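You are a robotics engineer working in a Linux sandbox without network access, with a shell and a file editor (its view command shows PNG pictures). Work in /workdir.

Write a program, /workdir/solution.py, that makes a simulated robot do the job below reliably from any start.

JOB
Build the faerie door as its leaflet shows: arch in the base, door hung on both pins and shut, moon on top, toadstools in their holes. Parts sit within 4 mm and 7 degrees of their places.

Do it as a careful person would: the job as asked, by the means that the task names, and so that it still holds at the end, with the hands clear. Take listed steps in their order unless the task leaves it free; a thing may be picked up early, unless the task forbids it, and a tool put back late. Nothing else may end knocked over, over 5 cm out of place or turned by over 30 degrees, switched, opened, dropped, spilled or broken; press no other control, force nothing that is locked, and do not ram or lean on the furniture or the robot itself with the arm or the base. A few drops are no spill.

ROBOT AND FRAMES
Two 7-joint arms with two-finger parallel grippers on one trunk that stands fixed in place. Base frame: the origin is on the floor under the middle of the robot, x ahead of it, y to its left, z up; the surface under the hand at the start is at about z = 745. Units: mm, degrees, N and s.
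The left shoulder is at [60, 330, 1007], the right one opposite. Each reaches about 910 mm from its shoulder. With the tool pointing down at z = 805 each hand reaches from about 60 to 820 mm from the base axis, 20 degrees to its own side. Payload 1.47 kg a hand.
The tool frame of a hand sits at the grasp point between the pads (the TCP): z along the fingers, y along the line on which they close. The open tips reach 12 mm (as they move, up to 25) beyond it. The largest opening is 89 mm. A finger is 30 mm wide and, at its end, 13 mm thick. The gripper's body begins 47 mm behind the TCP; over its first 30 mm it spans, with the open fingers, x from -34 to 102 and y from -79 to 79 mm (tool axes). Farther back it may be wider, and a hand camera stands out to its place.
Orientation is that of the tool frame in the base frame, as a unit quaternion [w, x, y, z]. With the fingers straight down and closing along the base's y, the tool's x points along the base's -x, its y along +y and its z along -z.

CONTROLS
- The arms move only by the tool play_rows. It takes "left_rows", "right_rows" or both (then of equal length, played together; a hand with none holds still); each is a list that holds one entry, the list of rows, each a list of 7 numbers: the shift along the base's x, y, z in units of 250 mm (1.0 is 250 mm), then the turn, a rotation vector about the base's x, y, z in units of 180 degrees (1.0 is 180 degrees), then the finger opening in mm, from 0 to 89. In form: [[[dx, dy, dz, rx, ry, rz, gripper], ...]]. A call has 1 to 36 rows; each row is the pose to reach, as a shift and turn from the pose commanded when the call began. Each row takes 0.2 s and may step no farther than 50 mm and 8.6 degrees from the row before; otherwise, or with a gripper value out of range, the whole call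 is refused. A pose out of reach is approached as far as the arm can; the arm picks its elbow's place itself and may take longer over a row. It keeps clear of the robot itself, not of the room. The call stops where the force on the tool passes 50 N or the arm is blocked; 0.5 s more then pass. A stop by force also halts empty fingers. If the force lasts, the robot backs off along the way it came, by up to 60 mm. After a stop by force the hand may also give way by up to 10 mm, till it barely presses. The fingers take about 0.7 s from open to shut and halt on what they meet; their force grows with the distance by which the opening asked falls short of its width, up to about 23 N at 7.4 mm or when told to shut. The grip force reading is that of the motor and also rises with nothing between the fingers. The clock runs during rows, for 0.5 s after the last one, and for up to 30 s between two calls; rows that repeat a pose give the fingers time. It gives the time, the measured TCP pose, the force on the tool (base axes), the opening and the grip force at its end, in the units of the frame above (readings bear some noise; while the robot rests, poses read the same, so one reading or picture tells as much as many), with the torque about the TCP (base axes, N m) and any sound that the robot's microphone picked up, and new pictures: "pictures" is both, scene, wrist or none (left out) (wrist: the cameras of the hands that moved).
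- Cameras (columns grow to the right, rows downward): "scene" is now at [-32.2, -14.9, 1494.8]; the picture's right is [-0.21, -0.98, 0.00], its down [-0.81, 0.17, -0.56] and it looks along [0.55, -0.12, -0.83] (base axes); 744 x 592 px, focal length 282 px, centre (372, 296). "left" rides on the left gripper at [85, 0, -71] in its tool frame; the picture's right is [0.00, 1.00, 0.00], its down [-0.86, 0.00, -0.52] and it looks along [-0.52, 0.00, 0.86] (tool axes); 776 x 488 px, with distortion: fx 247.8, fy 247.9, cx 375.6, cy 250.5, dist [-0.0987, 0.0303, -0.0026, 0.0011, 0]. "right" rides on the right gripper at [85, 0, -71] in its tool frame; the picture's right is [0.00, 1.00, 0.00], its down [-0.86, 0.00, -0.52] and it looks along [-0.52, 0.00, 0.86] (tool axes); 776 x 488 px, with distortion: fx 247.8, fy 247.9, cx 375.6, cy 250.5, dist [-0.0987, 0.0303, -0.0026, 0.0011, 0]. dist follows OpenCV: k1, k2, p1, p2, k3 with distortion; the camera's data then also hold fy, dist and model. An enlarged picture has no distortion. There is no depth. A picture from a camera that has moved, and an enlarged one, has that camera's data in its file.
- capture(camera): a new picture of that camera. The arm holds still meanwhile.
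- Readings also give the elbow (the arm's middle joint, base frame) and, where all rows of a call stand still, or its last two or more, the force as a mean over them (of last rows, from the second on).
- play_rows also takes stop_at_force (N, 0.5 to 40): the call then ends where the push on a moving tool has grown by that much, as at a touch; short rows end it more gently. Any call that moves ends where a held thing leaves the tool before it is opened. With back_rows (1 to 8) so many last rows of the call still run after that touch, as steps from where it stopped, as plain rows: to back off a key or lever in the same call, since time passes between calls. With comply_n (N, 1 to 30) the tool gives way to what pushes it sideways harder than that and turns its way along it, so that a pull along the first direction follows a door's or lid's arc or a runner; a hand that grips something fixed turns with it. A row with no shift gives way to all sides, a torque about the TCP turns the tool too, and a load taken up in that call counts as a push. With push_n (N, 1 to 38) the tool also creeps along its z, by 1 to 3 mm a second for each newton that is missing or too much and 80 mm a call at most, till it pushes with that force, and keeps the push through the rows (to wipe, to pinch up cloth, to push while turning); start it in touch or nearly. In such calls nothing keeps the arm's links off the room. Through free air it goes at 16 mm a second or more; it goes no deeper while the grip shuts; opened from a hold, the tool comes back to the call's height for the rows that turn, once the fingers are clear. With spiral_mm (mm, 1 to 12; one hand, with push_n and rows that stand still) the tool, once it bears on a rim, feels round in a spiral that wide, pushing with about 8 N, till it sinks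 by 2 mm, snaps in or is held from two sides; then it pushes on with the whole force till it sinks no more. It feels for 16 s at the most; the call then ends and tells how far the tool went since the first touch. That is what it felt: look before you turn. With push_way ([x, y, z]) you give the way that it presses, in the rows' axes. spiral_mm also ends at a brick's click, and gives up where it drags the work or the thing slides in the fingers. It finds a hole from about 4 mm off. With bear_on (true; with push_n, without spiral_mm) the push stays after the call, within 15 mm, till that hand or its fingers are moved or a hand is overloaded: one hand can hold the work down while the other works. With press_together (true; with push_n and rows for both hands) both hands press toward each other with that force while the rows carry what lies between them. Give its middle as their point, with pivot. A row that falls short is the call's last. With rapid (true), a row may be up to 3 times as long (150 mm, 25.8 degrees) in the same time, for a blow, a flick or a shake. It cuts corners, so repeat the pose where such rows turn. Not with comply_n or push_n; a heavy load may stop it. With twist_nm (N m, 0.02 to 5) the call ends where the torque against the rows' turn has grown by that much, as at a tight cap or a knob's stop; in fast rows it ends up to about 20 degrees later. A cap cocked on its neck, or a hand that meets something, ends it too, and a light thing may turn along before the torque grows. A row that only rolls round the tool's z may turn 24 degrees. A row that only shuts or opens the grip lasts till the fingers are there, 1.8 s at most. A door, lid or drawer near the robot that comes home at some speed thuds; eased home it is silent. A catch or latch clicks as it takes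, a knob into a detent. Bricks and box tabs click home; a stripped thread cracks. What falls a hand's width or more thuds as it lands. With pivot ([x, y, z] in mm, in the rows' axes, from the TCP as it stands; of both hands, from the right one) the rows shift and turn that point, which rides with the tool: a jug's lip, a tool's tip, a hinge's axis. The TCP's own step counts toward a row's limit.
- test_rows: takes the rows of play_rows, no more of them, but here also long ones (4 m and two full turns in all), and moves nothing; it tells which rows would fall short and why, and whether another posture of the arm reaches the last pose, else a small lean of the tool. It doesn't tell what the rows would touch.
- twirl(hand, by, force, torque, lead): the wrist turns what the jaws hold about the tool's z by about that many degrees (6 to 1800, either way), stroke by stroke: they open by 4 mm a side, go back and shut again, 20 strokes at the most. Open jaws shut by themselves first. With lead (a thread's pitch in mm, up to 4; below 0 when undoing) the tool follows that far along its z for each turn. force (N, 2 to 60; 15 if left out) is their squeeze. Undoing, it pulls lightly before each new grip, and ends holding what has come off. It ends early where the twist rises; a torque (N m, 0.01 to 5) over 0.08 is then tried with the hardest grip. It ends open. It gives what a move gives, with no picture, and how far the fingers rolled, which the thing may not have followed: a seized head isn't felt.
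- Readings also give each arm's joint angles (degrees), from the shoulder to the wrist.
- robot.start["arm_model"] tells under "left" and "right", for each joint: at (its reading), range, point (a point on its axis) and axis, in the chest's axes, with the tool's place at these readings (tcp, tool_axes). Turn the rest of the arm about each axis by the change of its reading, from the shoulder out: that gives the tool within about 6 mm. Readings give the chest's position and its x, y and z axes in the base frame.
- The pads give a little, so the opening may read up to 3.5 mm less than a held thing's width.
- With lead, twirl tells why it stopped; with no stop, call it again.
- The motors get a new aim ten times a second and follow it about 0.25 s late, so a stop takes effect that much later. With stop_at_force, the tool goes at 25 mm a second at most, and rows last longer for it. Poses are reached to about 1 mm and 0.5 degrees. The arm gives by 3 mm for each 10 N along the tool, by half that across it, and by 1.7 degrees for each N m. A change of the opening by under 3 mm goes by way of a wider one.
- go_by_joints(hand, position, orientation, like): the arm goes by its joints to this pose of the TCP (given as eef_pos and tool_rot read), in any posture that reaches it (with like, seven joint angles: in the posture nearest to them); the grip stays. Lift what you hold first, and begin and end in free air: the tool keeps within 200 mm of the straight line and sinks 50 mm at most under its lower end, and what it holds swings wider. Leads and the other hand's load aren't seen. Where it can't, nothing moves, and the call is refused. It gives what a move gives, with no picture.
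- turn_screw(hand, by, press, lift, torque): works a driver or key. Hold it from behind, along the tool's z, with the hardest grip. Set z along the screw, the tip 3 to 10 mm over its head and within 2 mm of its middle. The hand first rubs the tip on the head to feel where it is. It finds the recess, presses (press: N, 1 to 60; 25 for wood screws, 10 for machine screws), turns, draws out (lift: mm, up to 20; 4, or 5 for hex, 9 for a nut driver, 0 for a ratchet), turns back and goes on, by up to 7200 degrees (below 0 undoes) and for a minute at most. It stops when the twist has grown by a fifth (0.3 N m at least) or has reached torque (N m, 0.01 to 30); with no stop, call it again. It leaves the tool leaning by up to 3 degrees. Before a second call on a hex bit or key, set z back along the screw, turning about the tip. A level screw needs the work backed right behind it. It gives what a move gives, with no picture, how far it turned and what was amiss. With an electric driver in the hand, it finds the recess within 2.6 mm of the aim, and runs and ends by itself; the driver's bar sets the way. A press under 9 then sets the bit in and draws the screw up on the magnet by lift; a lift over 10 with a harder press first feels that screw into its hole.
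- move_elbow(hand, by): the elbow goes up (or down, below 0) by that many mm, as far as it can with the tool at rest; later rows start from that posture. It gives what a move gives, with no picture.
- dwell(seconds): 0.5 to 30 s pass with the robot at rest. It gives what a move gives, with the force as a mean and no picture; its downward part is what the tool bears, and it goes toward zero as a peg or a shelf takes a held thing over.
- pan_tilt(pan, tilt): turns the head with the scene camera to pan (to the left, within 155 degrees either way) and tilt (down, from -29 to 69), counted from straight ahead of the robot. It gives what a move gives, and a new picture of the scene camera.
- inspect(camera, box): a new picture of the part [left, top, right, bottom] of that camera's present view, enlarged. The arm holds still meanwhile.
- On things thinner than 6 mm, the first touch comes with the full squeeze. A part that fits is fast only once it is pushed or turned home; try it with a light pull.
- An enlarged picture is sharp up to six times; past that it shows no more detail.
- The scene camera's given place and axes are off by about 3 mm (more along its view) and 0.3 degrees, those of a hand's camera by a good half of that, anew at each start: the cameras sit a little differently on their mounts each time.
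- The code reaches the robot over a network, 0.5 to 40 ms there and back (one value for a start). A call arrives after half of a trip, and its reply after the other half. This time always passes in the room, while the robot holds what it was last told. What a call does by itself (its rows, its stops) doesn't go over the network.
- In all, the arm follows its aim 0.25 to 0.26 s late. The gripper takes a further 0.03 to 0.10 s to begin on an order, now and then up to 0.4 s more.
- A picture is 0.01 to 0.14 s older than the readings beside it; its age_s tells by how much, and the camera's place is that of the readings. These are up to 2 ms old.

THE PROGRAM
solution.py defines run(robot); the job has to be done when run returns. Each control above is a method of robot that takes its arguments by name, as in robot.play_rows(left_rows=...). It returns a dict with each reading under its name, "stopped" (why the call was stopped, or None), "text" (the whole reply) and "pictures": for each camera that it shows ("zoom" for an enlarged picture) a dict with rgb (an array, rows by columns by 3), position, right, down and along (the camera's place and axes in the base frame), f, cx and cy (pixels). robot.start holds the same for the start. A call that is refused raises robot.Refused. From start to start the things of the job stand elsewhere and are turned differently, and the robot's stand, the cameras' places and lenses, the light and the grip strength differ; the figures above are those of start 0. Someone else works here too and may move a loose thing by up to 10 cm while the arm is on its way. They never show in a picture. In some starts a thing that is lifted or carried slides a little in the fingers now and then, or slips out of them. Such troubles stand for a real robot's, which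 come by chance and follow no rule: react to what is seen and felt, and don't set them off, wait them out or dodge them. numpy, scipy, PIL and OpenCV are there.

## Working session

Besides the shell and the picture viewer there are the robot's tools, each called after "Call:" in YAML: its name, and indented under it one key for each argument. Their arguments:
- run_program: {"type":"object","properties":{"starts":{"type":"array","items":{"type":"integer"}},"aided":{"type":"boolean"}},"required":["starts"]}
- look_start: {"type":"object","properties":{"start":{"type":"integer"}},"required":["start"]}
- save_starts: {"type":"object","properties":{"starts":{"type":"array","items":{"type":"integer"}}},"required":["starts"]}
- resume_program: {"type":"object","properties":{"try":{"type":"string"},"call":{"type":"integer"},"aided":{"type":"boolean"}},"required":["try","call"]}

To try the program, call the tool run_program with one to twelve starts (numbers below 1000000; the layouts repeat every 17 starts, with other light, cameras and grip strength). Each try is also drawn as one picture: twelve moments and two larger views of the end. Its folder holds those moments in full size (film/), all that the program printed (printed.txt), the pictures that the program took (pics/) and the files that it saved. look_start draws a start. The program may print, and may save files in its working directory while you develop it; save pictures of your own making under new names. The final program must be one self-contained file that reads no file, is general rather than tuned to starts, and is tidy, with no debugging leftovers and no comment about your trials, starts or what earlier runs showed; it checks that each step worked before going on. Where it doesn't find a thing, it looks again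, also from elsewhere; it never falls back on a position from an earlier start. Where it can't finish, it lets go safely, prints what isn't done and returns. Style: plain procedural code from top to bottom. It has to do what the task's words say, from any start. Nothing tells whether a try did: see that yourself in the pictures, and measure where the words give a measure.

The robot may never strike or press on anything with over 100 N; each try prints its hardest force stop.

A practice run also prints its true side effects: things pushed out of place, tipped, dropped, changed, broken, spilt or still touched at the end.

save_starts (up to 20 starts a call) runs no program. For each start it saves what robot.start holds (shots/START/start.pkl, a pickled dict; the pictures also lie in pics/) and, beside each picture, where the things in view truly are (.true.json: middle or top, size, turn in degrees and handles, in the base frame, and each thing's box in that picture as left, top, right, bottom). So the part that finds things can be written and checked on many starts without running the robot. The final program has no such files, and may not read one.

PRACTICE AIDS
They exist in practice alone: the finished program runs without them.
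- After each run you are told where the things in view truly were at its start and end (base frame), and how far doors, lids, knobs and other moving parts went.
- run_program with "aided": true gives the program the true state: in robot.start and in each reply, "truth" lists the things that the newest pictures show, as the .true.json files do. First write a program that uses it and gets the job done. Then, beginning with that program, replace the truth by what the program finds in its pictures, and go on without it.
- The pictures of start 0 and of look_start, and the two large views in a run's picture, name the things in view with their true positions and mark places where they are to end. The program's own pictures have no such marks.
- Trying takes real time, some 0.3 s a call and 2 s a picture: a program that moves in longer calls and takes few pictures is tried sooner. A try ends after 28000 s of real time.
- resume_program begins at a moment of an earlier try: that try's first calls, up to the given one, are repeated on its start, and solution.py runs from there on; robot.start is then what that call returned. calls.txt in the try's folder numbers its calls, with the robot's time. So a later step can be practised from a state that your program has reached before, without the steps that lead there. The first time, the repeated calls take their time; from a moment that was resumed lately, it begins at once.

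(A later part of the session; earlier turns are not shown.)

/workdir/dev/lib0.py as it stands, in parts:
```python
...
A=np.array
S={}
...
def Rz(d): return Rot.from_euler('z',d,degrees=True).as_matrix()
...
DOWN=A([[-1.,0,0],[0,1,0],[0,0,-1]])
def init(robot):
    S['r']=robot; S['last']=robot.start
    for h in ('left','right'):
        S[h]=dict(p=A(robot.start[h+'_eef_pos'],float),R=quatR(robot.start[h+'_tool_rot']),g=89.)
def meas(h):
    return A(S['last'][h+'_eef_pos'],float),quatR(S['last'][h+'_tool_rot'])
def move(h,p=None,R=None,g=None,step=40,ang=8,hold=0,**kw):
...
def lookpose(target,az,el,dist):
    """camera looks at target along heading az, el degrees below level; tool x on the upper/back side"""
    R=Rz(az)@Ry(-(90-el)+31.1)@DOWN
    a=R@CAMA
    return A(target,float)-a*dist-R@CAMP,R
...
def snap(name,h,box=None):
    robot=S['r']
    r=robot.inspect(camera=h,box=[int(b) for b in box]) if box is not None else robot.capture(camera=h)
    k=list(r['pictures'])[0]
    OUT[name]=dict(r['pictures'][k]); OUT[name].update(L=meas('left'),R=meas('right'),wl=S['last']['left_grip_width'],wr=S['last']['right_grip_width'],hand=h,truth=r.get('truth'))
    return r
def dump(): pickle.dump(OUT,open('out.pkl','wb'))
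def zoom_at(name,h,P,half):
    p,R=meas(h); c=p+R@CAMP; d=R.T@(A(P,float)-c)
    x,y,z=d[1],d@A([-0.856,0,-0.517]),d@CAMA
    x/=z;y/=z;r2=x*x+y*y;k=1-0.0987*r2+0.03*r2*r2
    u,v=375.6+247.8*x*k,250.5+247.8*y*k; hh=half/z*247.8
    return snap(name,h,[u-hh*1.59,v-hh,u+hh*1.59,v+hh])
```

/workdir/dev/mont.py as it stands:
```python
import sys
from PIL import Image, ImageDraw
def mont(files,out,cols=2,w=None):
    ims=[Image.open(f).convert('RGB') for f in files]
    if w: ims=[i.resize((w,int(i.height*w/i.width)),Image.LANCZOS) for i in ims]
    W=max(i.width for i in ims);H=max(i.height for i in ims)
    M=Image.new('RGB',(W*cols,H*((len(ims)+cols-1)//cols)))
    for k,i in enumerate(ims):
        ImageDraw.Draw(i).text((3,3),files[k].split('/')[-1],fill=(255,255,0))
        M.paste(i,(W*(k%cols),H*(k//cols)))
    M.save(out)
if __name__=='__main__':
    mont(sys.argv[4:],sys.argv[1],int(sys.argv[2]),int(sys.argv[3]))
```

```bash
cd /workdir; cat > /tmp/k.py <<'E'
import pickle,numpy as np
from scipy.spatial.transform import Rotation as Rot
np.set_printoptions(suppress=True,precision=1,linewidth=160)
for s in range(17):
    d=pickle.load(open(f'shots/{s}/start.pkl','rb'))
    print(s,np.array(d['left_joint angles']),d['left_elbow'],np.array(d['right_joint angles']),d['right_elbow'])
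for s in (0,1):
  d=pickle.load(open(f'shots/{s}/start.pkl','rb'))
  for h in ('left','right'):
    m=d['arm_model'][h]
    R=np.eye(3);t=np.zeros(3)
    print(h,m['range'])
    for i in range(7):
        p=np.array(m['point'][i]);a=np.array(m['axis'][i])
        print(R@p+t,(R@a).round(3))
        Q=Rot.from_rotvec(a/np.linalg.norm(a)*-m['at'][i],degrees=True).as_matrix()
        t=R@(p-Q@p)+t;R=R@Q
    print(R@m['tcp']+t,(R@np.array(m['tool_axes']).T).round(3))
E
python3 /tmp/k.py; grep -E "^(left|right) to" runs/003_start1/printed.txt | cut -c1-170 | sed -n 4,30p
```

```text
0 [  25.6   10.6   16.9   89.7   -3.1   80.2 -137.3] [147.3, 271.5, 1285.6] [-63.5 -37.7  25.9 122.3  15.5  92.4 138.1] [17.4, -193.2, 1270.9]
1 [  61.3  -24.8  -22.8  119.9   -9.4   83.3 -138.5] [43.2, 407.9, 1291.7] [  54.6  -10.3  -25.3  116.6   -4.6   72.7 -149. ] [75.5, -345.6, 1306.0]
2 [  18.8   18.7   21.2   86.2   -6.8   76.4 -139.5] [187.2, 267.9, 1268.4] [-67.7 -19.4  31.1 113.7   9.9  83.2 140.7] [64.7, -268.8, 1297.2]
3 [  42.2  -13.1   -3.9  107.5   -0.9   85.6 -141.5] [51.7, 345.1, 1304.0] [  76.9  -26.8  -66.   119.7  -25.5   73.5 -158.9] [79.5, -451.2, 1277.9]
4 [  50.5  -16.7  -12.2  112.5   -3.5   83.8 -140.8] [45.4, 366.3, 1301.7] [  77.6  -37.6  -46.5  127.6  -26.7   81.3 -137.9] [65.3, -487.2, 1264.0]
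5 [  37.1  -11.3    1.9  113.4    0.4   77.8 -141.1] [53.3, 333.5, 1304.9] [  74.6  -31.8  -66.   119.7  -29.7   76.4 -160.1] [69.6, -472.2, 1267.5]
6 [  32.9  -10.     6.4  108.8    1.1   81.2 -141. ] [54.3, 325.3, 1305.3] [  73.6  -44.9  -39.5  121.5  -26.8   95.5 -139.4] [39.9, -511.9, 1240.3]
7 [  37.9  -22.   -16.4  127.2   -6.3   74.  -155.6] [19.8, 378.3, 1298.4] [  63.1  -31.3  -24.9  121.8  -12.6   87.1 -137.8] [28.8, -440.2, 1279.7]
8 [  32.9  -10.1    6.3  109.2    1.1   80.9 -141.1] [57.6, 325.1, 1304.1] [-61.  -36.2  35.3 118.4  20.   92.3 149.5] [20.4, -191.8, 1266.6]
9 [  70.9  -32.5  -42.2  127.   -21.6   79.  -142.2] [49.3, 460.4, 1276.0] [  83.3  -19.8  -51.4  122.1  -16.3   71.3 -141.1] [94.1, -401.3, 1295.4]
10 [  32.7   -8.5    7.7  110.3    1.2   78.1 -140. ] [63.8, 320.9, 1304.4] [-58.5 -14.2  44.4 113.6  10.2  76.8 162.7] [74.9, -282.4, 1300.5]
11 [  61.   -24.4  -22.3  116.8   -9.    86.  -138.8] [41.1, 405.7, 1294.9] [  67.8  -37.2  -38.   122.6  -21.9   88.4 -143.4] [34.9, -476.0, 1262.9]
12 [  42.6    3.6    6.    92.8   -0.4   83.6 -131.3] [106.2, 277.5, 1294.2] [-72.4 -19.8  41.5 119.   13.3  76.4 144.1] [74.8, -258.5, 1294.2]
13 [  28.6   -3.2    2.7  112.1    0.2   71.1 -148.8] [91.7, 310.0, 1302.0] [  75.9  -40.   -42.8  123.1  -25.9   88.6 -138.9] [56.7, -491.3, 1254.8]
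14 [  49.6  -15.2  -10.9  113.7   -2.9   81.3 -140.5] [48.2, 356.9, 1303.4] [  74.8  -43.3  -39.9  119.8  -26.2   95.4 -139.3] [44.4, -503.0, 1248.2]
15 [  38.   -20.   -16.   128.6   -5.7   70.8 -155.2] [27.5, 375.0, 1300.3] [  47.1   -8.5  -18.4  120.3   -2.9   67.8 -150.1] [77.1, -334.7, 1302.9]
16 [  39.3  -15.6  -14.5  122.3   -4.    72.9 -153.5] [45.9, 359.2, 1301.4] [  78.3  -35.5  -43.7  118.3  -23.7   89.  -139.2] [66.4, -477.7, 1267.6]
left [[-175.0, 175.0], [-116.0, 118.0], [-175.0, 175.0], [-3.0, 181.0], [-175.0, 175.0], [-95.0, 178.0], [-175.0, 175.0]]
[ 60. 330.   0.] [ 0.  0. -1.]
[ 60. 330.   0.] [0. 1. 0.]
[ 60. 330. 293.] [ 0.  0. -1.]
[112.5 330.  293. ] [0. 1. 0.]
[ 35.  330.  635.5] [-0. -0. -1.]
[ 35.  330.  635.5] [ 0.  1. -0.]
[-41.  330.  732.5] [ 0. -0. -1.]
[-41.  330.  882.3] [[-1. -0. -0.]
 [ 0. -1.  0.]
 [-0.  0.  1.]]
right [[-175.0, 175.0], [-116.0, 118.0], [-175.0, 175.0], [-3.0, 181.0], [-175.0, 175.0], [-95.0, 178.0], [-175.0, 175.0]]
[  60. -330.    0.] [0. 0. 1.]
[  60. -330.    0.] [-0.  1.  0.]
[  60. -330.  293.] [ 0. -0.  1.]
[ 112.5 -330.   293. ] [-0.  1. -0.]
[  35.1 -329.9  635.5] [0. 0. 1.]
[  35.1 -329.9  635.5] [-0.  1. -0.]
[ -41.  -330.   732.5] [0. 0. 1.]
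[ -41.  -330.1  882.3] [[-1.  0.  0.]
 [-0. -1.  0.]
 [ 0.  0.  1.]]
left [[-175.0, 175.0], [-116.0, 118.0], [-175.0, 175.0], [-3.0, 181.0], [-175.0, 175.0], [-95.0, 178.0], [-175.0, 175.0]]
[ 60. 330.   0.] [ 0.  0. -1.]
[ 60. 330.   0.] [0. 1. 0.]
[ 60. 330. 293.] [ 0.  0. -1.]
[112.5 330.  293. ] [-0.  1. -0.]
[ 35.1 330.  635.5] [ 0. -0. -1.]
[ 35.1 330.  635.5] [ 0.  1. -0.]
[-40.9 330.  732.5] [ 0.  0. -1.]
[-40.9 330.  882.3] [[-1.  0. -0.]
 [-0. -1. -0.]
 [-0. -0.  1.]]
right [[-175.0, 175.0], [-116.0, 118.0], [-175.0, 175.0], [-3.0, 181.0], [-175.0, 175.0], [-95.0, 178.0], [-175.0, 175.0]]
[  60. -330.    0.] [0. 0. 1.]
[  60. -330.    0.] [0. 1. 0.]
[  60. -330.  293.] [ 0. -0.  1.]
[ 112.6 -330.   293. ] [0. 1. 0.]
[  35.1 -330.   635.5] [ 0. -0.  1.]
[  35.1 -330.   635.5] [0. 1. 0.]
[ -40.9 -330.1  732.5] [ 0. -0.  1.]
[ -40.8 -330.1  882.3] [[-1. -0.  0.]
 [ 0. -1. -0.]
 [ 0. -0.  1.]]
left to [420.  60. 950.] err [-2.5  2.3  7.1] 3.24 F [-0.1, 0.1, -0.3] w 70.1 None [159.6, -102.9, -50.4, 114.8, -85.5, 131.0, -175.2]
left to [420.  60. 950.] err [-2.7  1.7  6.2] 3.24 F [0.1, 0.4, -0.2] w 50.2 None [159.6, -102.9, -50.6, 114.9, -85.5, 130.9, -175.2]
left to [420.  60. 950.] err [-2.5  1.4  3.7] 2.93 F [0.7, 0.1, 0.6] w 30.0 None [165.5, -109.2, -44.5, 114.8, -91.2, 138.6, -175.4]
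left to [420.  60. 950.] err [-2.5  1.9  3.7] 2.93 F [0.3, 0.2, 0.4] w 14.9 None [165.4, -109.3, -44.5, 114.8, -91.1, 138.6, -175.5]
left to [420.  60. 950.] err [-2.7  1.4  5. ] 2.92 F [0.3, 0.3, -0.7] w 0.0 None [165.5, -109.1, -44.5, 114.7, -91.0, 138.6, -175.4]
left to [420.  60. 950.] err [ 0.3  0.3 -0.5] 0.34 F [0.3, -0.1, -0.2] w 14.7 None [150.2, -89.6, -61.6, 115.4, -76.4, 115.4, -91.4]
left to [495. 109. 980.] err [-12.7  -7.1  -5.8] 15.28 F [0.2, 1.0, -0.4] w 50.1 None [156.3, -99.3, -49.4, 105.8, -88.2, 131.6, -175.3]
left to [495. 109. 905.] err [-11.5  -6.3  64. ] 0.15 F [-0.4, -0.2, -0.4] w 50.1 None [155.8, -99.8, -50.0, 106.3, -88.5, 131.2, -175.4]
left to [483.5 102.7 969. ] err [-0.1  0.   0. ] 0.0 F [-0.2, -0.6, 0.5] w 0.1 None [155.7, -99.8, -50.0, 106.4, -88.5, 131.1, -175.4]
left to [ 495.  109. 1030.] err [ -9.6  -3.5 -51. ] 0.81 F [-0.5, 0.5, -1.0] w 0.1 None [159.3, -101.8, -45.5, 104.5, -91.0, 136.0, -175.2]
left to [ 420.   60. 1020.] err [ 0.5  0.9 -0.6] 0.26 F [0.3, -0.4, 0.1] w 0.1 None [161.4, -91.9, -48.2, 105.7, -77.9, 130.8, -163.0]
left to [ 420.   60. 1020.] err [ 0.  -0.2 -0.8] 1.79 F [0.0, -0.3, -0.6] w 0.1 None [174.5, -103.4, -34.6, 105.8, -90.5, 146.6, -175.3]
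left to [ 420.   60. 1020.] err [-0.2  0.6  0.1] 1.48 F [0.4, -0.9, 0.1] w 0.1 None [158.5, -88.5, -51.1, 106.4, -75.4, 126.8, -133.2]
left to [ 420.   60. 1020.] err [-0.2  0.1 -0.2] 1.5 F [0.7, 0.4, 0.2] w 0.1 None [155.3, -84.8, -54.2, 106.9, -72.2, 122.0, -89.4]
left to [ 420.   60. 1020.] err [-0.2 -0.4 -0.5] 1.69 F [0.5, 0.9, -0.7] w 0.1 None [152.5, -80.8, -56.9, 107.4, -69.4, 117.7, -45.7]
left to [ 420.   60. 1020.] err [-0.3  0.  -0.1] 1.64 F [0.0, 0.0, 0.6] w 0.1 None [149.8, -76.8, -59.3, 107.8, -66.3, 113.7, -2.0]
left to [ 495.  109. 1000.] err [-6.1 -4.5  0.3] 16.52 F [-0.1, 0.2, 1.0] w 0.1 None [156.5, -94.4, -49.1, 101.5, -85.3, 131.1, -175.3]
left to [495. 109. 930.] err [-5.1 -3.1 35.8] 0.13 F [0.3, -0.2, 0.4] w 0.1 None [156.3, -101.1, -49.1, 105.8, -90.4, 132.3, -175.5]
left to [495. 109. 905.] err [-3.7 -1.7 54.3] 0.52 F [1.0, 0.1, 0.2] w 0.1 None [156.2, -102.4, -49.2, 106.5, -91.6, 132.5, -175.3]
left to [491.3 107.3 959.3] err [-0.1  0.1 -0.2] 0.0 F [0.3, -0.6, 1.0] w 50.0 None [156.1, -102.4, -49.2, 106.5, -91.5, 132.4, -175.3]
left to [495. 109. 980.] err [-1.4  0.3 -0.4] 0.26 F [0.0, -0.6, -0.3] w 50.0 None [155.5, -97.9, -49.6, 103.9, -88.1, 131.2, -175.6]
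left to [385. 112. 950.] err [-0.8  1.2 -0.1] 0.11 F [0.1, -0.6, -1.8] w 44.8 None [144.6, -98.8, -54.8, 126.1, -75.1, 123.6, -160.5]
left to [385. 112. 867.] err [-0.6  0.1 -0.3] 0.16 F [0.5, 1.5, -0.3] w 44.8 None [135.2, -98.2, -69.4, 133.7, -81.2, 110.9, -163.8]
left to [385. 112. 867.] err [-0.1  0.  -0.2] 1.15 F [2.1, 0.7, -0.1] w 14.4 None [135.1, -98.3, -69.4, 134.0, -81.6, 110.9, -164.9]
left to [ 385.  112. 1000.] err [-1.1  0.5  0.5] 0.16 F [0.7, -0.3, -1.1] w 5.9 None [142.2, -85.9, -53.9, 120.5, -65.5, 118.3, -162.7]
left to [ 420.   60. 1000.] err [-1.2  0.7  0.2] 0.16 F [0.7, -0.1, -0.7] w 3.3 None [151.1, -81.8, -58.9, 109.7, -69.8, 116.0, -165.1]
left to [ 420.   60. 1000.] err [-1.8 -1.1 -0.5] 7.89 F [0.2, -0.9, -0.1] w 0.0 stopped in row 3 (left hand): the held thing left the tool; the commanded pose is now the 
```

```bash
cd /workdir; cat >> dev/lib0.py <<'E'
def rot(v):
    return cv2.Rodrigues(A(v,float))[0]
def fk(h,q):
    m=S['r'].start['arm_model'][h]; R=np.eye(3); t=A(S['r'].start['chest position'],float); P=[];Ax=[]
    for i in range(7):
        p=A(m['point'][i]);a=A(m['axis'][i]);a=a/np.linalg.norm(a)
        P.append(R@p+t);Ax.append(R@a)
        Q=rot(a*np.radians(q[i]-m['at'][i])); t=R@(p-Q@p)+t;R=R@Q
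    return R@m['tcp']+t,R@A(m['tool_axes']).T,A(P),A(Ax)
def ik(h,p,R,q0,bias=0.3,it=60):
    q=A(q0,float);lim=A(S['r'].start['arm_model'][h]['range'])
    for k in range(it):
        tp,tR,P,Ax=fk(h,q)
        e=np.r_[(p-tp)/300,cv2.Rodrigues(R@tR.T)[0].ravel()]
        J=np.r_[np.cross(Ax,tp-P).T/300,Ax.T]
        Ji=J.T@np.linalg.inv(J@J.T+1e-4*np.eye(6))
        z=np.zeros(7); z[2]=-np.radians(q[2])*bias*(k<it-10)
        dq=Ji@e+(np.eye(7)-Ji@J)@z
        dq*=min(1,0.4/max(abs(dq).max(),1e-9))
        q=q+np.degrees(dq); q[6]=(q[6]+180)%360-180
        q[:6]=np.clip(q[:6],lim[:6,0],lim[:6,1])
    return q,np.linalg.norm(e)
def goj(h,p,R):
    p=A(p,float); sg=1 if h=='right' else -1
    q0=[sg*np.degrees(np.arctan2(p[1]+330*sg,p[0]-60)),0,0,100,0,80,0]
    q,e=ik(h,p,R,q0)
    x,y,z,w=Rot.from_matrix(R).as_quat()
    r=S['r'].go_by_joints(hand=h,position=p.tolist(),orientation=[w,x,y,z],like=q.tolist())
    S['last']=r; S[h].update(p=p,R=R); mp,mR=meas(h)
    print('goj',h,q.round(1),round(e,4),'->',r[h+'_joint angles'],(mp-p).round(1),r['stopped'],r['clock'])
    return r
E
cat > dev/e2.py <<'E'
def run(robot):
    init(robot)
    goj('right',[400,-300,1060],Rz(90)@DOWN)
    goj('right',*lookpose([420,60,950],90,8,270))
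    goj('left',[420,100,1030],Rz(90)@DOWN)
    for w in (89,70,50,30,15,0):
        move('left',[420,60,950],Rz(90)@DOWN,g=w,hold=6)
        zoom_at(f'fing{w}','right',[420,60,985],85)
    move('left',[420,60,950],Rz(180)@DOWN,g=15,hold=4)
    zoom_at(f'fingside','right',[420,60,985],85)
    def show(name,z,targets,yaws):
        move('left',[420,60,z],step=30)
        for y in yaws:
            move('left',None,Rz(y)@DOWN,hold=2)
            for i,(dz,half) in enumerate(targets):
                zoom_at(f'{name}_{y}_{i}','right',[420,60,z+dz],half)
        snap(name+'_own','left')
    move('left',[495,109,980],Rz(90)@DOWN,g=50)
    move('left',[495,109,895],step=20)
    move('left',g=0,hold=6)
    move('left',[495,109,1030],step=15)
    show('arch',1020,[(-70,100),(-110,48),(-30,48)],[180,135,90,45,0])
    move('left',[495,109,1000],Rz(90)@DOWN)
    move('left',[495,109,930],step=20)
    move('left',[495,109,895],step=5,stop_at_force=4)
    move('left',g=50,hold=4)
    move('left',[495,109,980])
    move('left',[386,112,950],g=45)
    move('left',[386,112,857],step=20)
    move('left',g=0,hold=6)
    move('left',[386,112,1000],step=15)
    show('door',1000,[(-55,75)],[180,135,90,45,0])
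    dump()
E
cat dev/lib0.py dev/e2.py > solution.py
```

```text
(no output)
```

Call:
run_program:
  starts: [1]
  aided: true

```text
start 1: the program ran to its end; ended at 83 s after 64 calls; force stops 0; side effects: none; picture: runs/004_start1/film.png
truly, at the start (base frame, mm): mossy base middle [437.0, -92.0, 768.0], turned -81.0 degrees; stone arch middle [490.0, 109.0, 835.0], turned -90.0 degrees; teal faerie door middle [382.0, 118.0, 810.0], turned -90.0 degrees; gold moon topper middle [247.0, -91.0, 763.0], turned 95.0 degrees; red toadstool middle [327.0, 129.0, 792.0], turned -171.0 degrees; purple toadstool middle [434.0, -266.0, 774.0], turned -134.0 degrees; faerie door project board middle [426.0, -20.0, 755.0], turned -90.0 degrees; purple t-shirt middle [431.0, -488.0, 783.0]; laundry tray middle [427.0, -480.0, 772.0], turned -90.0 degrees; folded green t-shirt middle [407.0, 455.0, 776.0], turned -89.0 degrees
truly, at the end (base frame, mm): mossy base middle [437.0, -92.0, 768.0], turned -81.0 degrees; stone arch middle [570.0, 106.0, 771.0], turned -92.0 degrees; teal faerie door middle [424.0, 66.0, 810.0], turned -167.0 degrees; gold moon topper middle [247.0, -91.0, 763.0], turned 95.0 degrees; red toadstool middle [327.0, 129.0, 792.0], turned -171.0 degrees; purple toadstool middle [434.0, -266.0, 774.0], turned -134.0 degrees; faerie door project board middle [426.0, -20.0, 755.0], turned -90.0 degrees; door leaflet middle [731.0, 262.0, 878.0], turned -84.0 degrees; purple t-shirt middle [431.0, -488.0, 783.0]
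3, 119.5, -0.5, 52.4, -62.9]
left to [495. 109. 980.] err [-0.1  0.8 -2.5] 0.23 F [0.5, 0.3, -1.2] w 50.0 None [23.2, 3.1, 3.7, 111.5, -0.1, 65.6, -63.2]
left to [386. 112. 950.] err [-1.  -0.8 -2.7] 0.23 F [0.5, 0.1, -0.5] w 44.9 None [26.2, -13.5, 7.3, 134.4, 2.1, 59.1, -57.9]
left to [386. 112. 857.] err [-0.7  0.3 -2.8] 0.36 F [0.3, 1.1, -0.8] w 44.9 None [25.9, -4.6, 7.8, 142.3, 1.1, 42.5, -57.2]
left to [386. 112. 857.] err [ 0.1  0.1 -2.3] 0.16 F [2.6, -0.3, -0.6] w 5.7 None [25.9, -4.7, 7.8, 142.5, 0.9, 42.2, -57.1]
left to [ 386.  112. 1000.] err [ 0.4  0.1 -2.1] 0.36 F [0.7, -0.5, -1.3] w 5.7 None [29.2, -15.8, 4.0, 128.1, 1.3, 67.9, -57.5]
left to [ 420.   60. 1000.] err [ 0.1  0.1 -2.2] 0.23 F [0.9, -0.2, -0.8] w 5.7 None [30.2, -4.7, 6.4, 117.0, 0.7, 67.9, -53.9]
left to [ 420.   60. 1000.] err [-0.2  0.7 -2.5] 0.38 F [-0.4, 0.4, -0.1] w 5.7 None [26.1, -5.1, 10.2, 117.4, 1.3, 67.5, 35.7]
left to [ 420.   60. 1000.] err [-0.5  0.3 -2.4] 0.35 F [0.2, 0.3, 0.9] w 5.7 None [27.6, -4.9, 8.9, 117.2, 1.1, 67.8, -9.1]
left to [ 420.   60. 1000.] err [-0.4  0.  -2. ] 0.16 F [-0.3, 0.6, -0.6] w 5.7 None [28.9, -4.7, 7.7, 117.0, 0.8, 67.9, -53.8]
left to [ 420.   60. 1000.] err [-0.3  0.2 -2.4] 0.29 F [0.3, 0.2, 0.3] w 5.7 None [30.2, -4.7, 6.5, 117.1, 0.5, 67.8, -98.5]
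left to [ 420.   60. 1000.] err [-0.2  0.5 -1.8] 0.16 F [0.0, 1.8, 0.6] w 0.0 stopped in row 8 (left hand): the held thing left the tool; the commanded pose is now the measured one [31.6, -4.9, 5.2, 117.2, 0.3, 67.7, -143.4]
clock: 82.5
left_eef_pos: [419.8, 60.5, 998.2]
left_tool_rot: [0.001, 0.0, 1.0, 0.001]
left_wrist_force: [0.0, 1.8, 0.6]
left_mean force: [0.19, -0.05, 0.2]
left_moment: [0.04, 0.0, 0.03]
left_grip_width: 0.0
left_gripper_force: 17.7
left_joint angles: [31.6, -4.9, 5.2, 117.2, 0.3, 67.7, -143.4]
left_elbow: [81.0, 313.5, 1303.3]
right_eef_pos: [420.1, -98.6, 1008.3]
right_tool_rot: [-0.303, 0.64, -0.638, -0.303]
right_wrist_force: [0.2, -0.4, -0.1]
right_mean force: [-0.59, 0.23, 0.13]
right_moment: [0.02, 0.03, 0.02]
right_grip_width: 88.6
right_gripper_force: 0.1
right_joint angles: [12.4, -17.2, -1.1, 139.5, 58.8, 62.1, 69.6]
right_elbow: [25.2, -339.6, 1301.1]
left joints allow a turn about the tool's z of: [30.0, -320.0]
chest position: [-0.0, -0.0, 1007.1]
chest axes: [[1.0, 0.0, 0.0], [0.0, 1.0, 0.0], [0.0, 0.0, 1.0]]
head pan, tilt: [-9.5, 59.4]
heard: thud
stopped in row 8 (left hand): the held thing left the tool; the commanded pose is now the measured one
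```

```bash
cd /workdir; grep -E "^(left|right) to|goj|heard" runs/004_start1/printed.txt | cut -c1-190 | head -36; cat > dev/dumpimg.py <<'E'
import pickle,sys,os,cv2
d=pickle.load(open(sys.argv[1]+'/out.pkl','rb'));os.makedirs(sys.argv[1]+'/n',exist_ok=True)
for k,v in d.items(): cv2.imwrite(f'{sys.argv[1]}/n/{k}.png',v['rgb'][...,::-1][::-1,::-1] if len(sys.argv)>2 else v['rgb'][...,::-1])
print(list(d))
E
python3 dev/dumpimg.py runs/004_start1 flip; cd runs/004_start1/n; python3 ../../../dev/mont.py /tmp/a.png 3 620 fing89.png fing50.png fing15.png fing0.png fingside.png arch_180_0.png arch_135_0.png arch_90_0.png arch_45_0.png
```

```text
goj right [  5.  -26.9   0.  127.2   0.   79.6  95. ] 0.0 -> [3.7, -27.0, 1.1, 127.3, 0.3, 79.5, 94.7] [ 0.2 -0.2  0.1] None 6.1
goj right [ 11.1 -17.2  -0.  139.5  59.2  62.4  69.4] 0.0 -> [12.4, -17.1, -1.2, 139.4, 58.7, 62.1, 69.6] [ 0.4 -0.  -0.5] None 8.0
goj left [ 32.6  -9.9  -0.  117.2  -0.   72.7 -57.4] 0.0 -> [31.8, -10.0, 0.7, 117.4, 0.0, 72.6, -57.4] [-0.2  0.4 -0.5] None 10.4
left to [420.  60. 950.] err [ 0.3  0.  -0.4] 0.2 F [1.3, -0.2, -0.3] w 89.0 None [33.5, -2.6, 3.4, 122.9, 0.0, 59.7, -53.2]
left to [420.  60. 950.] err [ 0.3  0.  -0.4] 0.2 F [1.0, -0.4, 0.5] w 69.9 None [33.5, -2.6, 3.4, 122.9, 0.0, 59.7, -53.2]
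left to [420.  60. 950.] err [ 0.3 -0.1 -0.4] 0.2 F [0.3, 0.6, -0.1] w 50.0 None [33.5, -2.6, 3.4, 122.9, 0.0, 59.7, -53.2]
left to [420.  60. 950.] err [ 0.3 -0.1 -0.4] 0.2 F [0.6, -0.1, -0.5] w 30.0 None [33.5, -2.6, 3.4, 122.9, 0.0, 59.7, -53.2]
left to [420.  60. 950.] err [ 0.3 -0.1 -0.4] 0.2 F [0.1, 0.2, 0.1] w 15.0 None [33.5, -2.6, 3.4, 122.9, 0.0, 59.7, -53.2]
left to [420.  60. 950.] err [ 0.3 -0.1 -0.4] 0.2 F [0.2, -0.3, -0.3] w 0.0 None [33.5, -2.6, 3.4, 122.9, 0.0, 59.7, -53.2]
left to [420.  60. 950.] err [0.3 0.3 0.1] 0.2 F [-0.2, -0.5, 0.1] w 14.8 None [30.6, -2.5, 6.1, 122.7, 0.3, 60.0, 36.7]
left to [495. 109. 980.] err [-0.1  0.3  1. ] 0.36 F [-0.5, 0.4, 0.6] w 50.1 None [24.9, 2.9, 2.0, 111.3, -0.1, 65.8, -63.4]
left to [495. 109. 895.] err [-0.3  0.4 -0.2] 0.16 F [-0.2, -0.3, -1.0] w 50.1 None [24.6, 8.0, 2.3, 119.7, -0.4, 52.2, -62.9]
left to [495. 109. 895.] err [-0.4  0.4 -0.3] 0.23 F [0.9, 0.2, 1.0] w 15.9 None [24.7, 7.9, 2.3, 119.9, -0.5, 52.0, -62.9]
left to [ 495.  109. 1030.] err [ -0.3  -0.8 -28.4] 0.44 F [-1.5, -0.3, 2.1] w 0.1 stopped in row 9 (left hand): the held thing left the tool; the commanded pose is now the measured one [24.
left to [ 420.   60. 1020.] err [-0.1  0.6 -1.6] 0.26 F [0.7, 0.6, 0.1] w 0.1 None [28.5, -5.6, 8.0, 114.5, 0.8, 70.9, -53.9]
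left to [ 420.   60. 1020.] err [-0.4  0.6 -2.5] 0.16 F [0.5, -0.2, 0.5] w 0.1 None [24.2, -5.5, 12.1, 114.6, 1.3, 70.9, 35.7]
left to [ 420.   60. 1020.] err [-0.6  0.4 -2.5] 0.25 F [-0.1, -0.4, -1.1] w 0.1 None [25.8, -5.5, 10.6, 114.5, 1.1, 70.9, -8.8]
left to [ 420.   60. 1020.] err [-0.5  0.5 -2.5] 0.36 F [0.9, -0.9, -0.3] w 0.1 None [27.4, -5.5, 9.1, 114.6, 0.8, 70.9, -53.6]
left to [ 420.   60. 1020.] err [-0.2  0.6 -2.2] 0.36 F [-0.8, 0.4, 0.0] w 0.1 None [29.0, -5.2, 7.6, 114.2, 0.7, 71.3, -98.7]
left to [ 420.   60. 1020.] err [-0.1  0.8 -2.4] 0.34 F [0.6, -0.2, 0.5] w 0.1 None [30.5, -5.3, 6.2, 114.3, 0.3, 71.1, -143.4]
left to [ 495.  109. 1000.] err [ 0.5 -0.6 -2.5] 0.16 F [-0.4, -1.1, -0.2] w 0.1 None [24.0, 2.7, 3.0, 108.7, 0.0, 68.9, -63.0]
left to [495. 109. 930.] err [-1.3  0.7 -2.6] 0.36 F [0.0, 0.2, 0.3] w 0.1 None [23.7, 5.7, 3.2, 116.9, -0.3, 57.7, -63.0]
left to [495. 109. 895.] err [-0.4  0.3 -1.1] 0.23 F [0.2, 0.2, 0.4] w 0.1 None [23.6, 8.3, 3.3, 119.5, -0.5, 52.4, -62.9]
left to [495. 109. 895.] err [-0.6  0.3 -1.4] 0.23 F [0.5, -0.1, 1.0] w 50.0 None [23.6, 8.3, 3.3, 119.5, -0.5, 52.4, -62.9]
left to [495. 109. 980.] err [-0.1  0.8 -2.5] 0.23 F [0.5, 0.3, -1.2] w 50.0 None [23.2, 3.1, 3.7, 111.5, -0.1, 65.6, -63.2]
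left to [386. 112. 950.] err [-1.  -0.8 -2.7] 0.23 F [0.5, 0.1, -0.5] w 44.9 None [26.2, -13.5, 7.3, 134.4, 2.1, 59.1, -57.9]
left to [386. 112. 857.] err [-0.7  0.3 -2.8] 0.36 F [0.3, 1.1, -0.8] w 44.9 None [25.9, -4.6, 7.8, 142.3, 1.1, 42.5, -57.2]
left to [386. 112. 857.] err [ 0.1  0.1 -2.3] 0.16 F [2.6, -0.3, -0.6] w 5.7 None [25.9, -4.7, 7.8, 142.5, 0.9, 42.2, -57.1]
left to [ 386.  112. 1000.] err [ 0.4  0.1 -2.1] 0.36 F [0.7, -0.5, -1.3] w 5.7 None [29.2, -15.8, 4.0, 128.1, 1.3, 67.9, -57.5]
left to [ 420.   60. 1000.] err [ 0.1  0.1 -2.2] 0.23 F [0.9, -0.2, -0.8] w 5.7 None [30.2, -4.7, 6.4, 117.0, 0.7, 67.9, -53.9]
left to [ 420.   60. 1000.] err [-0.2  0.7 -2.5] 0.38 F [-0.4, 0.4, -0.1] w 5.7 None [26.1, -5.1, 10.2, 117.4, 1.3, 67.5, 35.7]
left to [ 420.   60. 1000.] err [-0.5  0.3 -2.4] 0.35 F [0.2, 0.3, 0.9] w 5.7 None [27.6, -4.9, 8.9, 117.2, 1.1, 67.8, -9.1]
left to [ 420.   60. 1000.] err [-0.4  0.  -2. ] 0.16 F [-0.3, 0.6, -0.6] w 5.7 None [28.9, -4.7, 7.7, 117.0, 0.8, 67.9, -53.8]
left to [ 420.   60. 1000.] err [-0.3  0.2 -2.4] 0.29 F [0.3, 0.2, 0.3] w 5.7 None [30.2, -4.7, 6.5, 117.1, 0.5, 67.8, -98.5]
left to [ 420.   60. 1000.] err [-0.2  0.5 -1.8] 0.16 F [0.0, 1.8, 0.6] w 0.0 stopped in row 8 (left hand): the held thing left the tool; the commanded pose is now the measured one [31.6, -4
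heard: thud
['fing89', 'fing70', 'fing50', 'fing30', 'fing15', 'fing0', 'fingside', 'arch_180_0', 'arch_180_1', 'arch_180_2', 'arch_135_0', 'arch_135_1', 'arch_135_2', 'arch_90_0', 'arch_90_1', 'arch_90_2', 'arch_45_0', 'arch_45_1', 'arch_45_2', 'arch_0_0', 'arch_0_1', 'arch_0_2', 'arch_own', 'door_180_0', 'door_135_0', 'door_90_0', 'door_45_0', 'door_0_0', 'door_own']
```

View /tmp/a.png

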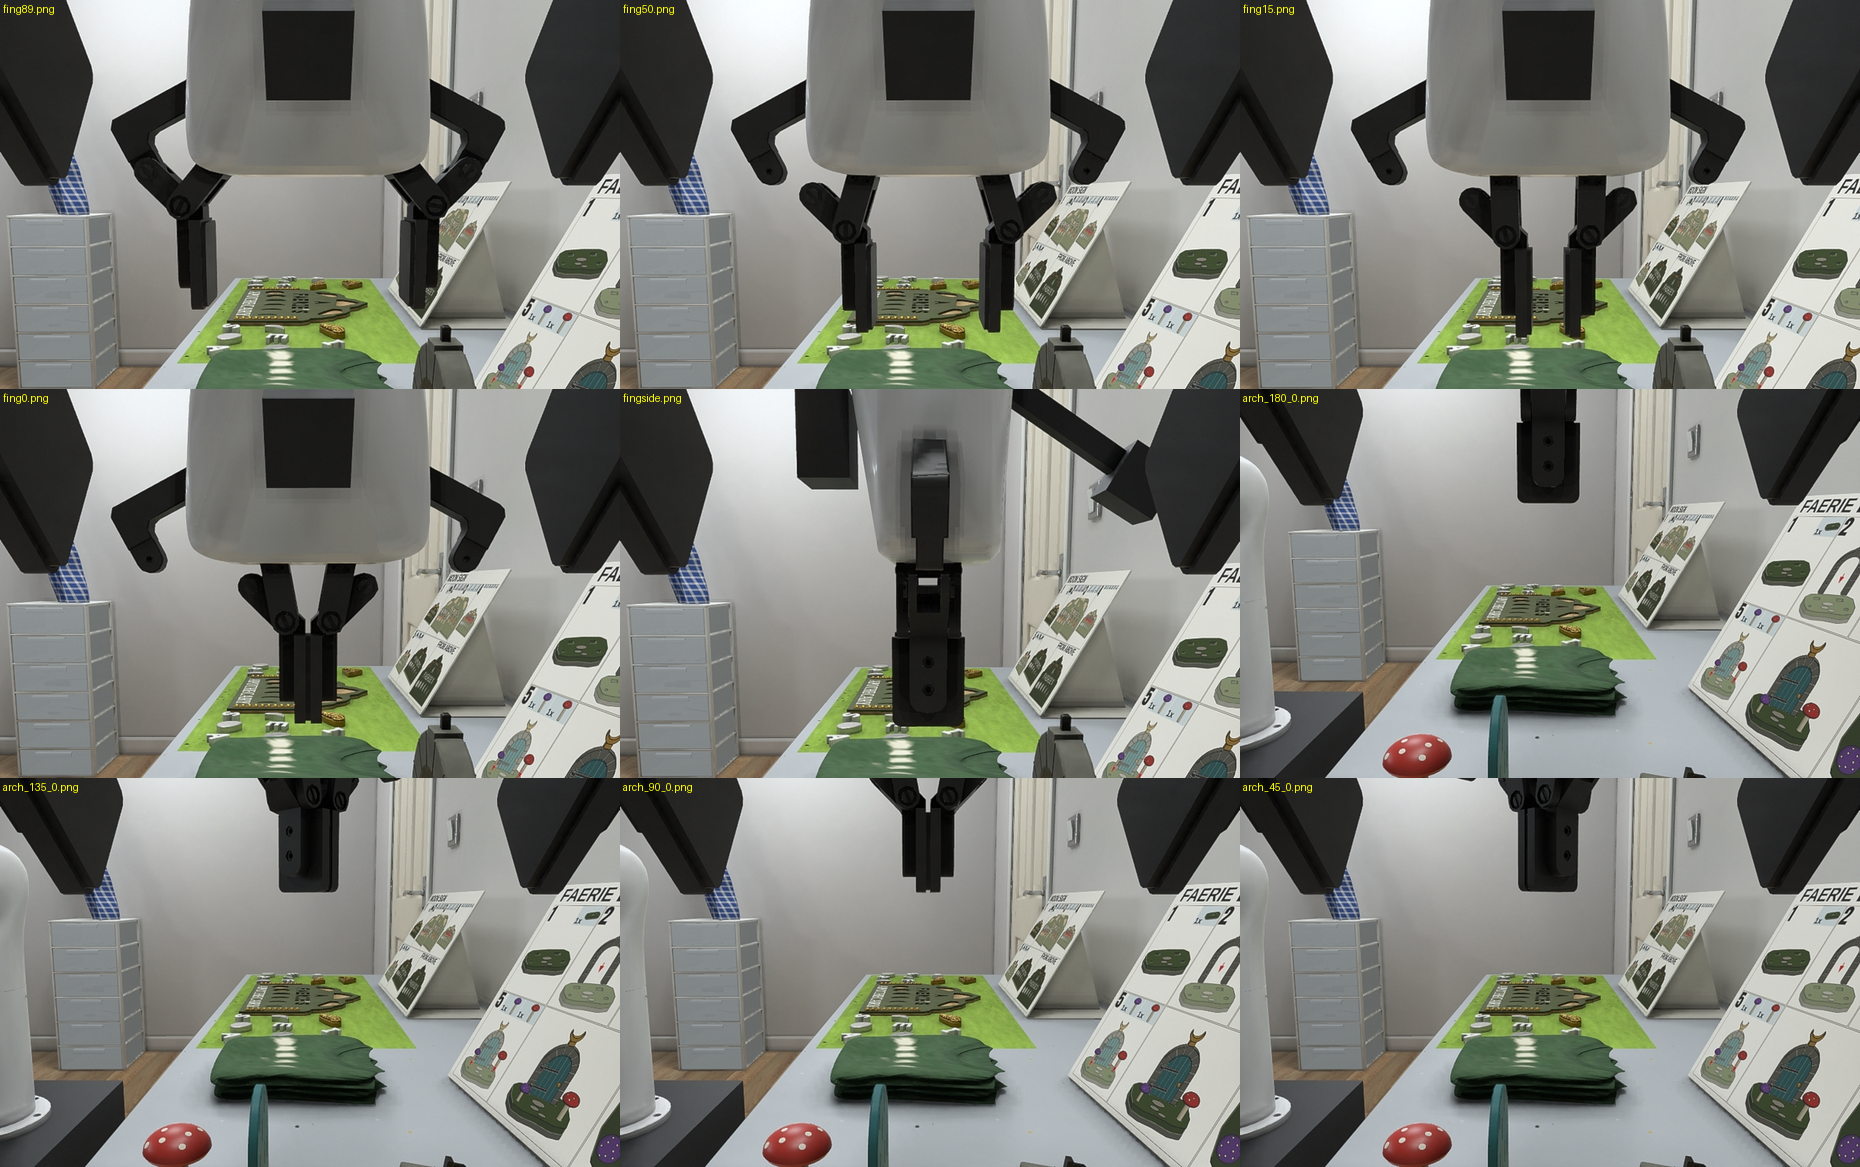

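```bash
cd /workdir; sed -i 's/        print(r\[.text.\]); s.update/        s.update/' dev/lib0.py; cat > dev/e2.py <<'E'
def run(robot):
    init(robot)
    T={t['name'].split()[-1] if 'toad' not in t['name'] else t['name'].split()[0]:t for t in robot.start['truth']}
    goj('right',[400,-300,1060],Rz(90)@DOWN)
    goj('right',*lookpose([420,60,950],90,8,270))
    goj('left',[420,100,1030],Rz(90)@DOWN)
    def show(name,z,targets,yaws):
        if S['last']['left_grip_width']<2: print('LOST',name); return False
        move('left',[420,60,z],step=30)
        for y in yaws:
            move('left',None,Rz(y)@DOWN,hold=2)
            if S['last']['left_grip_width']<2: print('LOST',name); return False
            for i,(dz,half) in enumerate(targets):
                zoom_at(f'{name}_{y}_{i}','right',[420,60,z+dz],half)
        snap(name+'_own','left')
        return True
    def one(name,off,z,g,zs,targets,yaws,dy=180):
        t=T[name]; c=A(t['centre'])+Rz(t['yaw'])@A(off); y=(t['yaw']+dy)%360
        if y>270: y-=180
        move('left',[420,60,1000],Rz(90)@DOWN)
        move('left',[c[0],c[1],1000],Rz(y)@DOWN,g=g)
        move('left',[c[0],c[1],z],step=20)
        move('left',g=0,hold=6)
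        move('left',[c[0],c[1],zs],step=15)
        if show(name,zs,targets,yaws):
            move('left',None,Rz(90)@DOWN)
            move('left',[c[0],c[1],zs],Rz(y)@DOWN)
            move('left',[c[0],c[1],z+25],step=20)
            move('left',[c[0],c[1],z],step=5,stop_at_force=4)
            move('left',g=g,hold=4)
        move('left',[*S['left']['p'][:2],1000])
    one('arch',[0,5,0],900,50,1020,[(-70,100),(-110,48),(-30,48)],[180,135,90,45,0])
    one('door',[7,4,0],865,45,1020,[(-55,75)],[180,135,90,45,0])
    if 'red' in T: one('red',[0,0,0],T['red']['centre'][2]+35,75,990,[(-30,50)],[90])
    if 'purple' in T: one('purple',[0,0,0],T['purple']['centre'][2]+30,60,990,[(-30,50)],[90])
    if 'topper' in T: one('topper',[0,0,0],T['topper']['centre'][2]+30,40,990,[(-25,32)],[180,135,90])
    dump()
E
cat dev/lib0.py dev/e2.py > solution.py
```

```text
(no output)
```

Call:
run_program:
  starts: [3,14]
  aided: true

```text
start 3: the program ran to its end; ended at 152 s after 99 calls; force stops 1, the hardest at 59 N; side effects: none; picture: runs/005_start3/film.png
truly, at the start (base frame, mm): mossy base middle [504.0, -144.0, 768.0], turned 127.0 degrees; stone arch middle [486.0, 98.0, 835.0], turned -90.0 degrees; teal faerie door middle [378.0, 105.0, 810.0], turned -90.0 degrees; gold moon topper middle [235.0, -71.0, 763.0], turned 49.0 degrees; red toadstool middle [326.0, -48.0, 792.0], turned 18.0 degrees; purple toadstool middle [311.0, 36.0, 783.0], turned 171.0 degrees; purple t-shirt middle [431.0, -538.0, 783.0]; laundry tray middle [427.0, -530.0, 772.0], turned -90.0 degrees; faerie door project board middle [424.0, -32.0, 755.0], turned -90.0 degrees
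truly, at the end (base frame, mm): mossy base middle [504.0, -144.0, 768.0], turned 127.0 degrees; stone arch middle [486.0, 99.0, 835.0], turned -90.0 degrees; teal faerie door middle [377.0, 105.0, 810.0], turned -90.0 degrees; gold moon topper middle [235.0, -71.0, 763.0], turned 49.0 degrees; red toadstool middle [326.0, -48.0, 792.0], turned 18.0 degrees; purple toadstool middle [311.0, 36.0, 783.0], turned 171.0 degrees; faerie door project board middle [424.0, -32.0, 755.0], turned -89.0 degrees; door leaflet middle [737.0, 160.0, 878.0], turned -90.0 degrees
 hand): the force on the tool changed by as much as was asked; the commanded pose now lies on the row's line, as far along as the tool got [26.1, 0.5, 23.4, 145.4, -0.7, 34.4, 41.2]
left to [311.2  36.2 812.9] err [ 0.   0.  -0.1] 0.0 F [0.4, 0.2, -0.1] w 60.0 None [26.1, 0.5, 23.4, 145.4, -0.7, 34.4, 41.2]
left to [ 311.2   36.2 1000. ] err [ 0.2  0.1 -0.3] 0.2 F [0.7, -0.1, 0.1] w 60.0 None [26.4, -18.4, 20.6, 128.9, 6.7, 68.5, 34.8]
left to [ 420.   60. 1000.] err [-0.1  0.2 -0.1] 0.24 F [-0.3, -0.1, -0.3] w 60.0 None [28.1, -4.8, 8.4, 116.7, 0.6, 68.3, -53.6]
left to [ 235.  -71. 1000.] err [ 0.  -0.2  0.1] 0.03 F [-0.3, 0.5, 0.0] w 40.1 None [29.8, -8.8, 34.5, 119.3, 5.4, 68.1, 111.1]
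left to [235. -71. 793.] err [-0.4 -1.1 -0.4] 0.25 F [-0.4, -0.9, 1.0] w 40.1 None [32.8, 13.9, 33.1, 135.0, -13.4, 34.2, 125.1]
left to [235. -71. 793.] err [ 0.7 -0.5  0.4] 0.25 F [0.2, -0.1, 0.6] w 11.1 None [32.6, 13.7, 33.2, 134.9, -13.3, 34.3, 124.9]
left to [235. -71. 990.] err [-0.2  0.4 -0.5] 0.22 F [0.3, -0.6, 0.0] w 11.1 None [29.9, -8.7, 34.7, 120.9, 5.3, 66.2, 111.3]
left to [420.  60. 990.] err [ 0.4  0.  -0.2] 0.22 F [0.2, -0.1, -0.1] w 11.1 None [17.5, -4.8, 18.7, 118.3, 1.8, 66.2, 84.6]
left to [420.  60. 990.] err [-0.1  0.4 -0.7] 0.11 F [0.0, -0.6, 0.1] w 11.1 None [19.3, -4.8, 17.0, 118.4, 1.6, 66.2, 35.6]
left to [420.  60. 990.] err [0.  0.1 0. ] 0.12 F [0.1, 0.1, -0.4] w 11.1 None [20.9, -4.8, 15.4, 118.2, 1.4, 66.3, -9.3]
left to [420.  60. 990.] err [-0.4 -0.4 -0.1] 0.2 F [1.1, -0.2, 0.4] w 11.1 None [22.5, -4.7, 13.9, 118.2, 1.3, 66.3, -53.9]
left to [420.  60. 990.] err [-0.4 -0.4  0. ] 0.34 F [0.0, 0.3, -0.5] w 11.1 None [22.5, -4.7, 13.9, 118.2, 1.3, 66.3, -53.9]
left to [235. -71. 990.] err [-0.2  0.2 -0.1] 0.36 F [-0.2, -0.3, -0.8] w 11.1 None [24.2, -9.5, 39.8, 121.1, 6.8, 66.0, 109.9]
left to [235. -71. 818.] err [-0.8 -1.1 -0.7] 0.27 F [-0.2, -0.5, 0.2] w 11.1 None [26.3, 10.4, 40.1, 134.8, -10.8, 37.4, 123.4]
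left to [235. -71. 793.] err [0.4 0.3 0.5] 0.26 F [0.1, 0.2, 0.4] w 11.1 stopped in row 5 (left hand): the force on the tool changed by as much as was asked; the commanded pose now lies on the row's line, as far along as the tool got [27.9, 14.3, 37.7, 135.3, -15.3, 34.0, 126.5]
left to [235.4 -70.7 793.5] err [0. 0. 0.] 0.0 F [-0.2, 0.1, 0.3] w 39.2 None [27.9, 14.3, 37.7, 135.3, -15.3, 34.0, 126.5]
left to [ 235.4  -70.7 1000. ] err [-0.1  0.1 -1. ] 0.16 F [0.9, -1.0, -0.3] w 39.2 None [24.1, -9.8, 39.7, 119.8, 6.9, 67.6, 109.7]

start 14: the program ran to its end; ended at 148 s after 99 calls; force stops 0; side effects: none; picture: runs/005_start14/film.png
truly, at the start (base frame, mm): mossy base middle [544.0, -176.0, 768.0], turned -7.0 degrees; stone arch middle [480.0, 90.0, 835.0], turned -90.0 degrees; teal faerie door middle [372.0, 98.0, 810.0], turned -90.0 degrees; gold moon topper middle [251.0, -76.0, 763.0], turned 58.0 degrees; red toadstool middle [503.0, -50.0, 792.0], turned -34.0 degrees; purple toadstool middle [390.0, 16.0, 783.0], turned 121.0 degrees; faerie door project board middle [417.0, -40.0, 755.0], turned -90.0 degrees; purple t-shirt middle [431.0, -538.0, 783.0]; door leaflet middle [732.0, 179.0, 878.0], turned -86.0 degrees; folded green t-shirt middle [407.0, 405.0, 776.0], turned -89.0 degrees; laundry tray middle [427.0, -530.0, 772.0], turned -90.0 degrees
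truly, at the end (base frame, mm): mossy base middle [544.0, -176.0, 768.0], turned -7.0 degrees; stone arch middle [480.0, 91.0, 835.0], turned -90.0 degrees; teal faerie door middle [367.0, 101.0, 810.0], turned -90.0 degrees; gold moon topper middle [251.0, -76.0, 763.0], turned 58.0 degrees; red toadstool middle [421.0, -26.0, 771.0], turned 26.0 degrees; purple toadstool middle [389.0, 16.0, 783.0], turned 120.0 degrees; faerie door project board middle [417.0, -40.0, 755.0], turned -90.0 degrees; door leaflet middle [732.0, 179.0, 878.0], turned -86.0 degrees
 0.3, -0.1] w 35.8 None [27.9, 8.8, 16.0, 130.1, -3.5, 41.4, -12.8]
left to [390.  16. 813.] err [ 0.5 -0.1  1.2] 0.12 F [-0.6, -0.8, -0.7] w 35.8 None [28.0, 11.7, 15.5, 131.0, -4.8, 37.8, -12.0]
left to [390.  16. 813.] err [0.5 0.1 1.2] 0.12 F [-0.5, 0.3, 0.1] w 59.9 None [28.0, 11.7, 15.5, 131.0, -4.8, 37.8, -12.0]
left to [ 390.   16. 1000.] err [1.9 1.3 0. ] 0.26 F [1.3, -0.1, 0.4] w 59.9 None [26.4, -4.0, 16.3, 115.8, 1.4, 67.9, -16.8]
left to [ 420.   60. 1000.] err [ 0.7 -0.8  0.1] 0.27 F [0.2, -0.3, -0.4] w 59.9 None [24.4, -4.8, 11.9, 116.7, 1.4, 68.0, -54.2]
left to [ 251.  -76. 1000.] err [ 2.3 -1.1  2.1] 0.34 F [-0.6, 0.2, -0.3] w 40.0 None [26.7, -6.1, 36.5, 116.5, 3.5, 68.4, 119.8]
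left to [251. -76. 793.] err [ 1.1 -0.1  1.4] 0.4 F [-0.2, 0.3, -0.3] w 40.0 None [35.4, 14.8, 29.0, 132.6, -13.0, 35.1, 132.1]
left to [251. -76. 793.] err [ 1.1 -0.1  1.4] 0.48 F [0.0, 0.0, -0.1] w 10.7 None [35.5, 14.8, 28.9, 132.6, -12.9, 35.1, 132.5]
left to [251. -76. 990.] err [1.3 0.  0.6] 0.47 F [0.2, -0.5, 0.6] w 10.7 None [32.6, -5.5, 31.0, 118.2, 2.8, 66.5, 120.8]
left to [420.  60. 990.] err [ 1.   0.  -0.1] 0.39 F [0.2, -0.3, 0.0] w 10.7 None [20.4, -4.6, 16.0, 118.1, 1.2, 66.3, 94.2]
left to [420.  60. 990.] err [ 0.8 -0.6 -0.4] 0.26 F [-0.2, 0.8, 0.3] w 10.7 None [22.3, -4.6, 14.2, 118.3, 1.1, 66.0, 36.1]
left to [420.  60. 990.] err [ 0.7 -0.3  0.2] 0.27 F [0.0, 0.5, -0.7] w 10.7 None [23.7, -4.7, 12.7, 118.2, 1.2, 66.2, -9.0]
left to [420.  60. 990.] err [ 2.1 -0.3 -0.8] 0.47 F [0.6, 0.6, 0.0] w 10.7 None [25.0, -4.2, 11.3, 117.9, 1.2, 66.3, -53.9]
left to [420.  60. 990.] err [ 2.1 -0.3 -0.7] 0.47 F [-0.3, -0.5, -0.4] w 10.7 None [25.0, -4.3, 11.3, 117.9, 1.2, 66.3, -53.8]
left to [251. -76. 990.] err [ 0.2 -0.8  0.2] 0.52 F [0.3, 0.2, -0.4] w 10.7 None [28.0, -5.9, 35.7, 118.4, 3.4, 66.2, 120.4]
left to [251. -76. 818.] err [1.5 2.3 0.6] 0.44 F [0.2, 0.0, -0.9] w 10.7 None [30.0, 11.3, 34.6, 132.7, -10.9, 38.3, 130.9]
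left to [251. -76. 793.] err [0.2 0.6 1.4] 0.52 F [0.8, -0.2, 0.1] w 10.7 stopped in row 5 (left hand): the force on the tool changed by as much as was asked; the commanded pose now lies on the row's line, as far along as the tool got [31.7, 15.2, 32.7, 132.9, -15.0, 34.9, 134.1]
left to [251.2 -75.4 794.4] err [0. 0. 0.] 0.0 F [-0.7, 0.5, 1.0] w 39.3 None [31.7, 15.2, 32.7, 132.9, -15.0, 34.9, 134.1]
left to [ 251.2  -75.4 1000. ] err [0.4 1.9 0.1] 0.22 F [-0.1, 0.2, -0.3] w 39.6 None [28.0, -7.0, 35.1, 117.9, 4.0, 67.6, 119.6]
```

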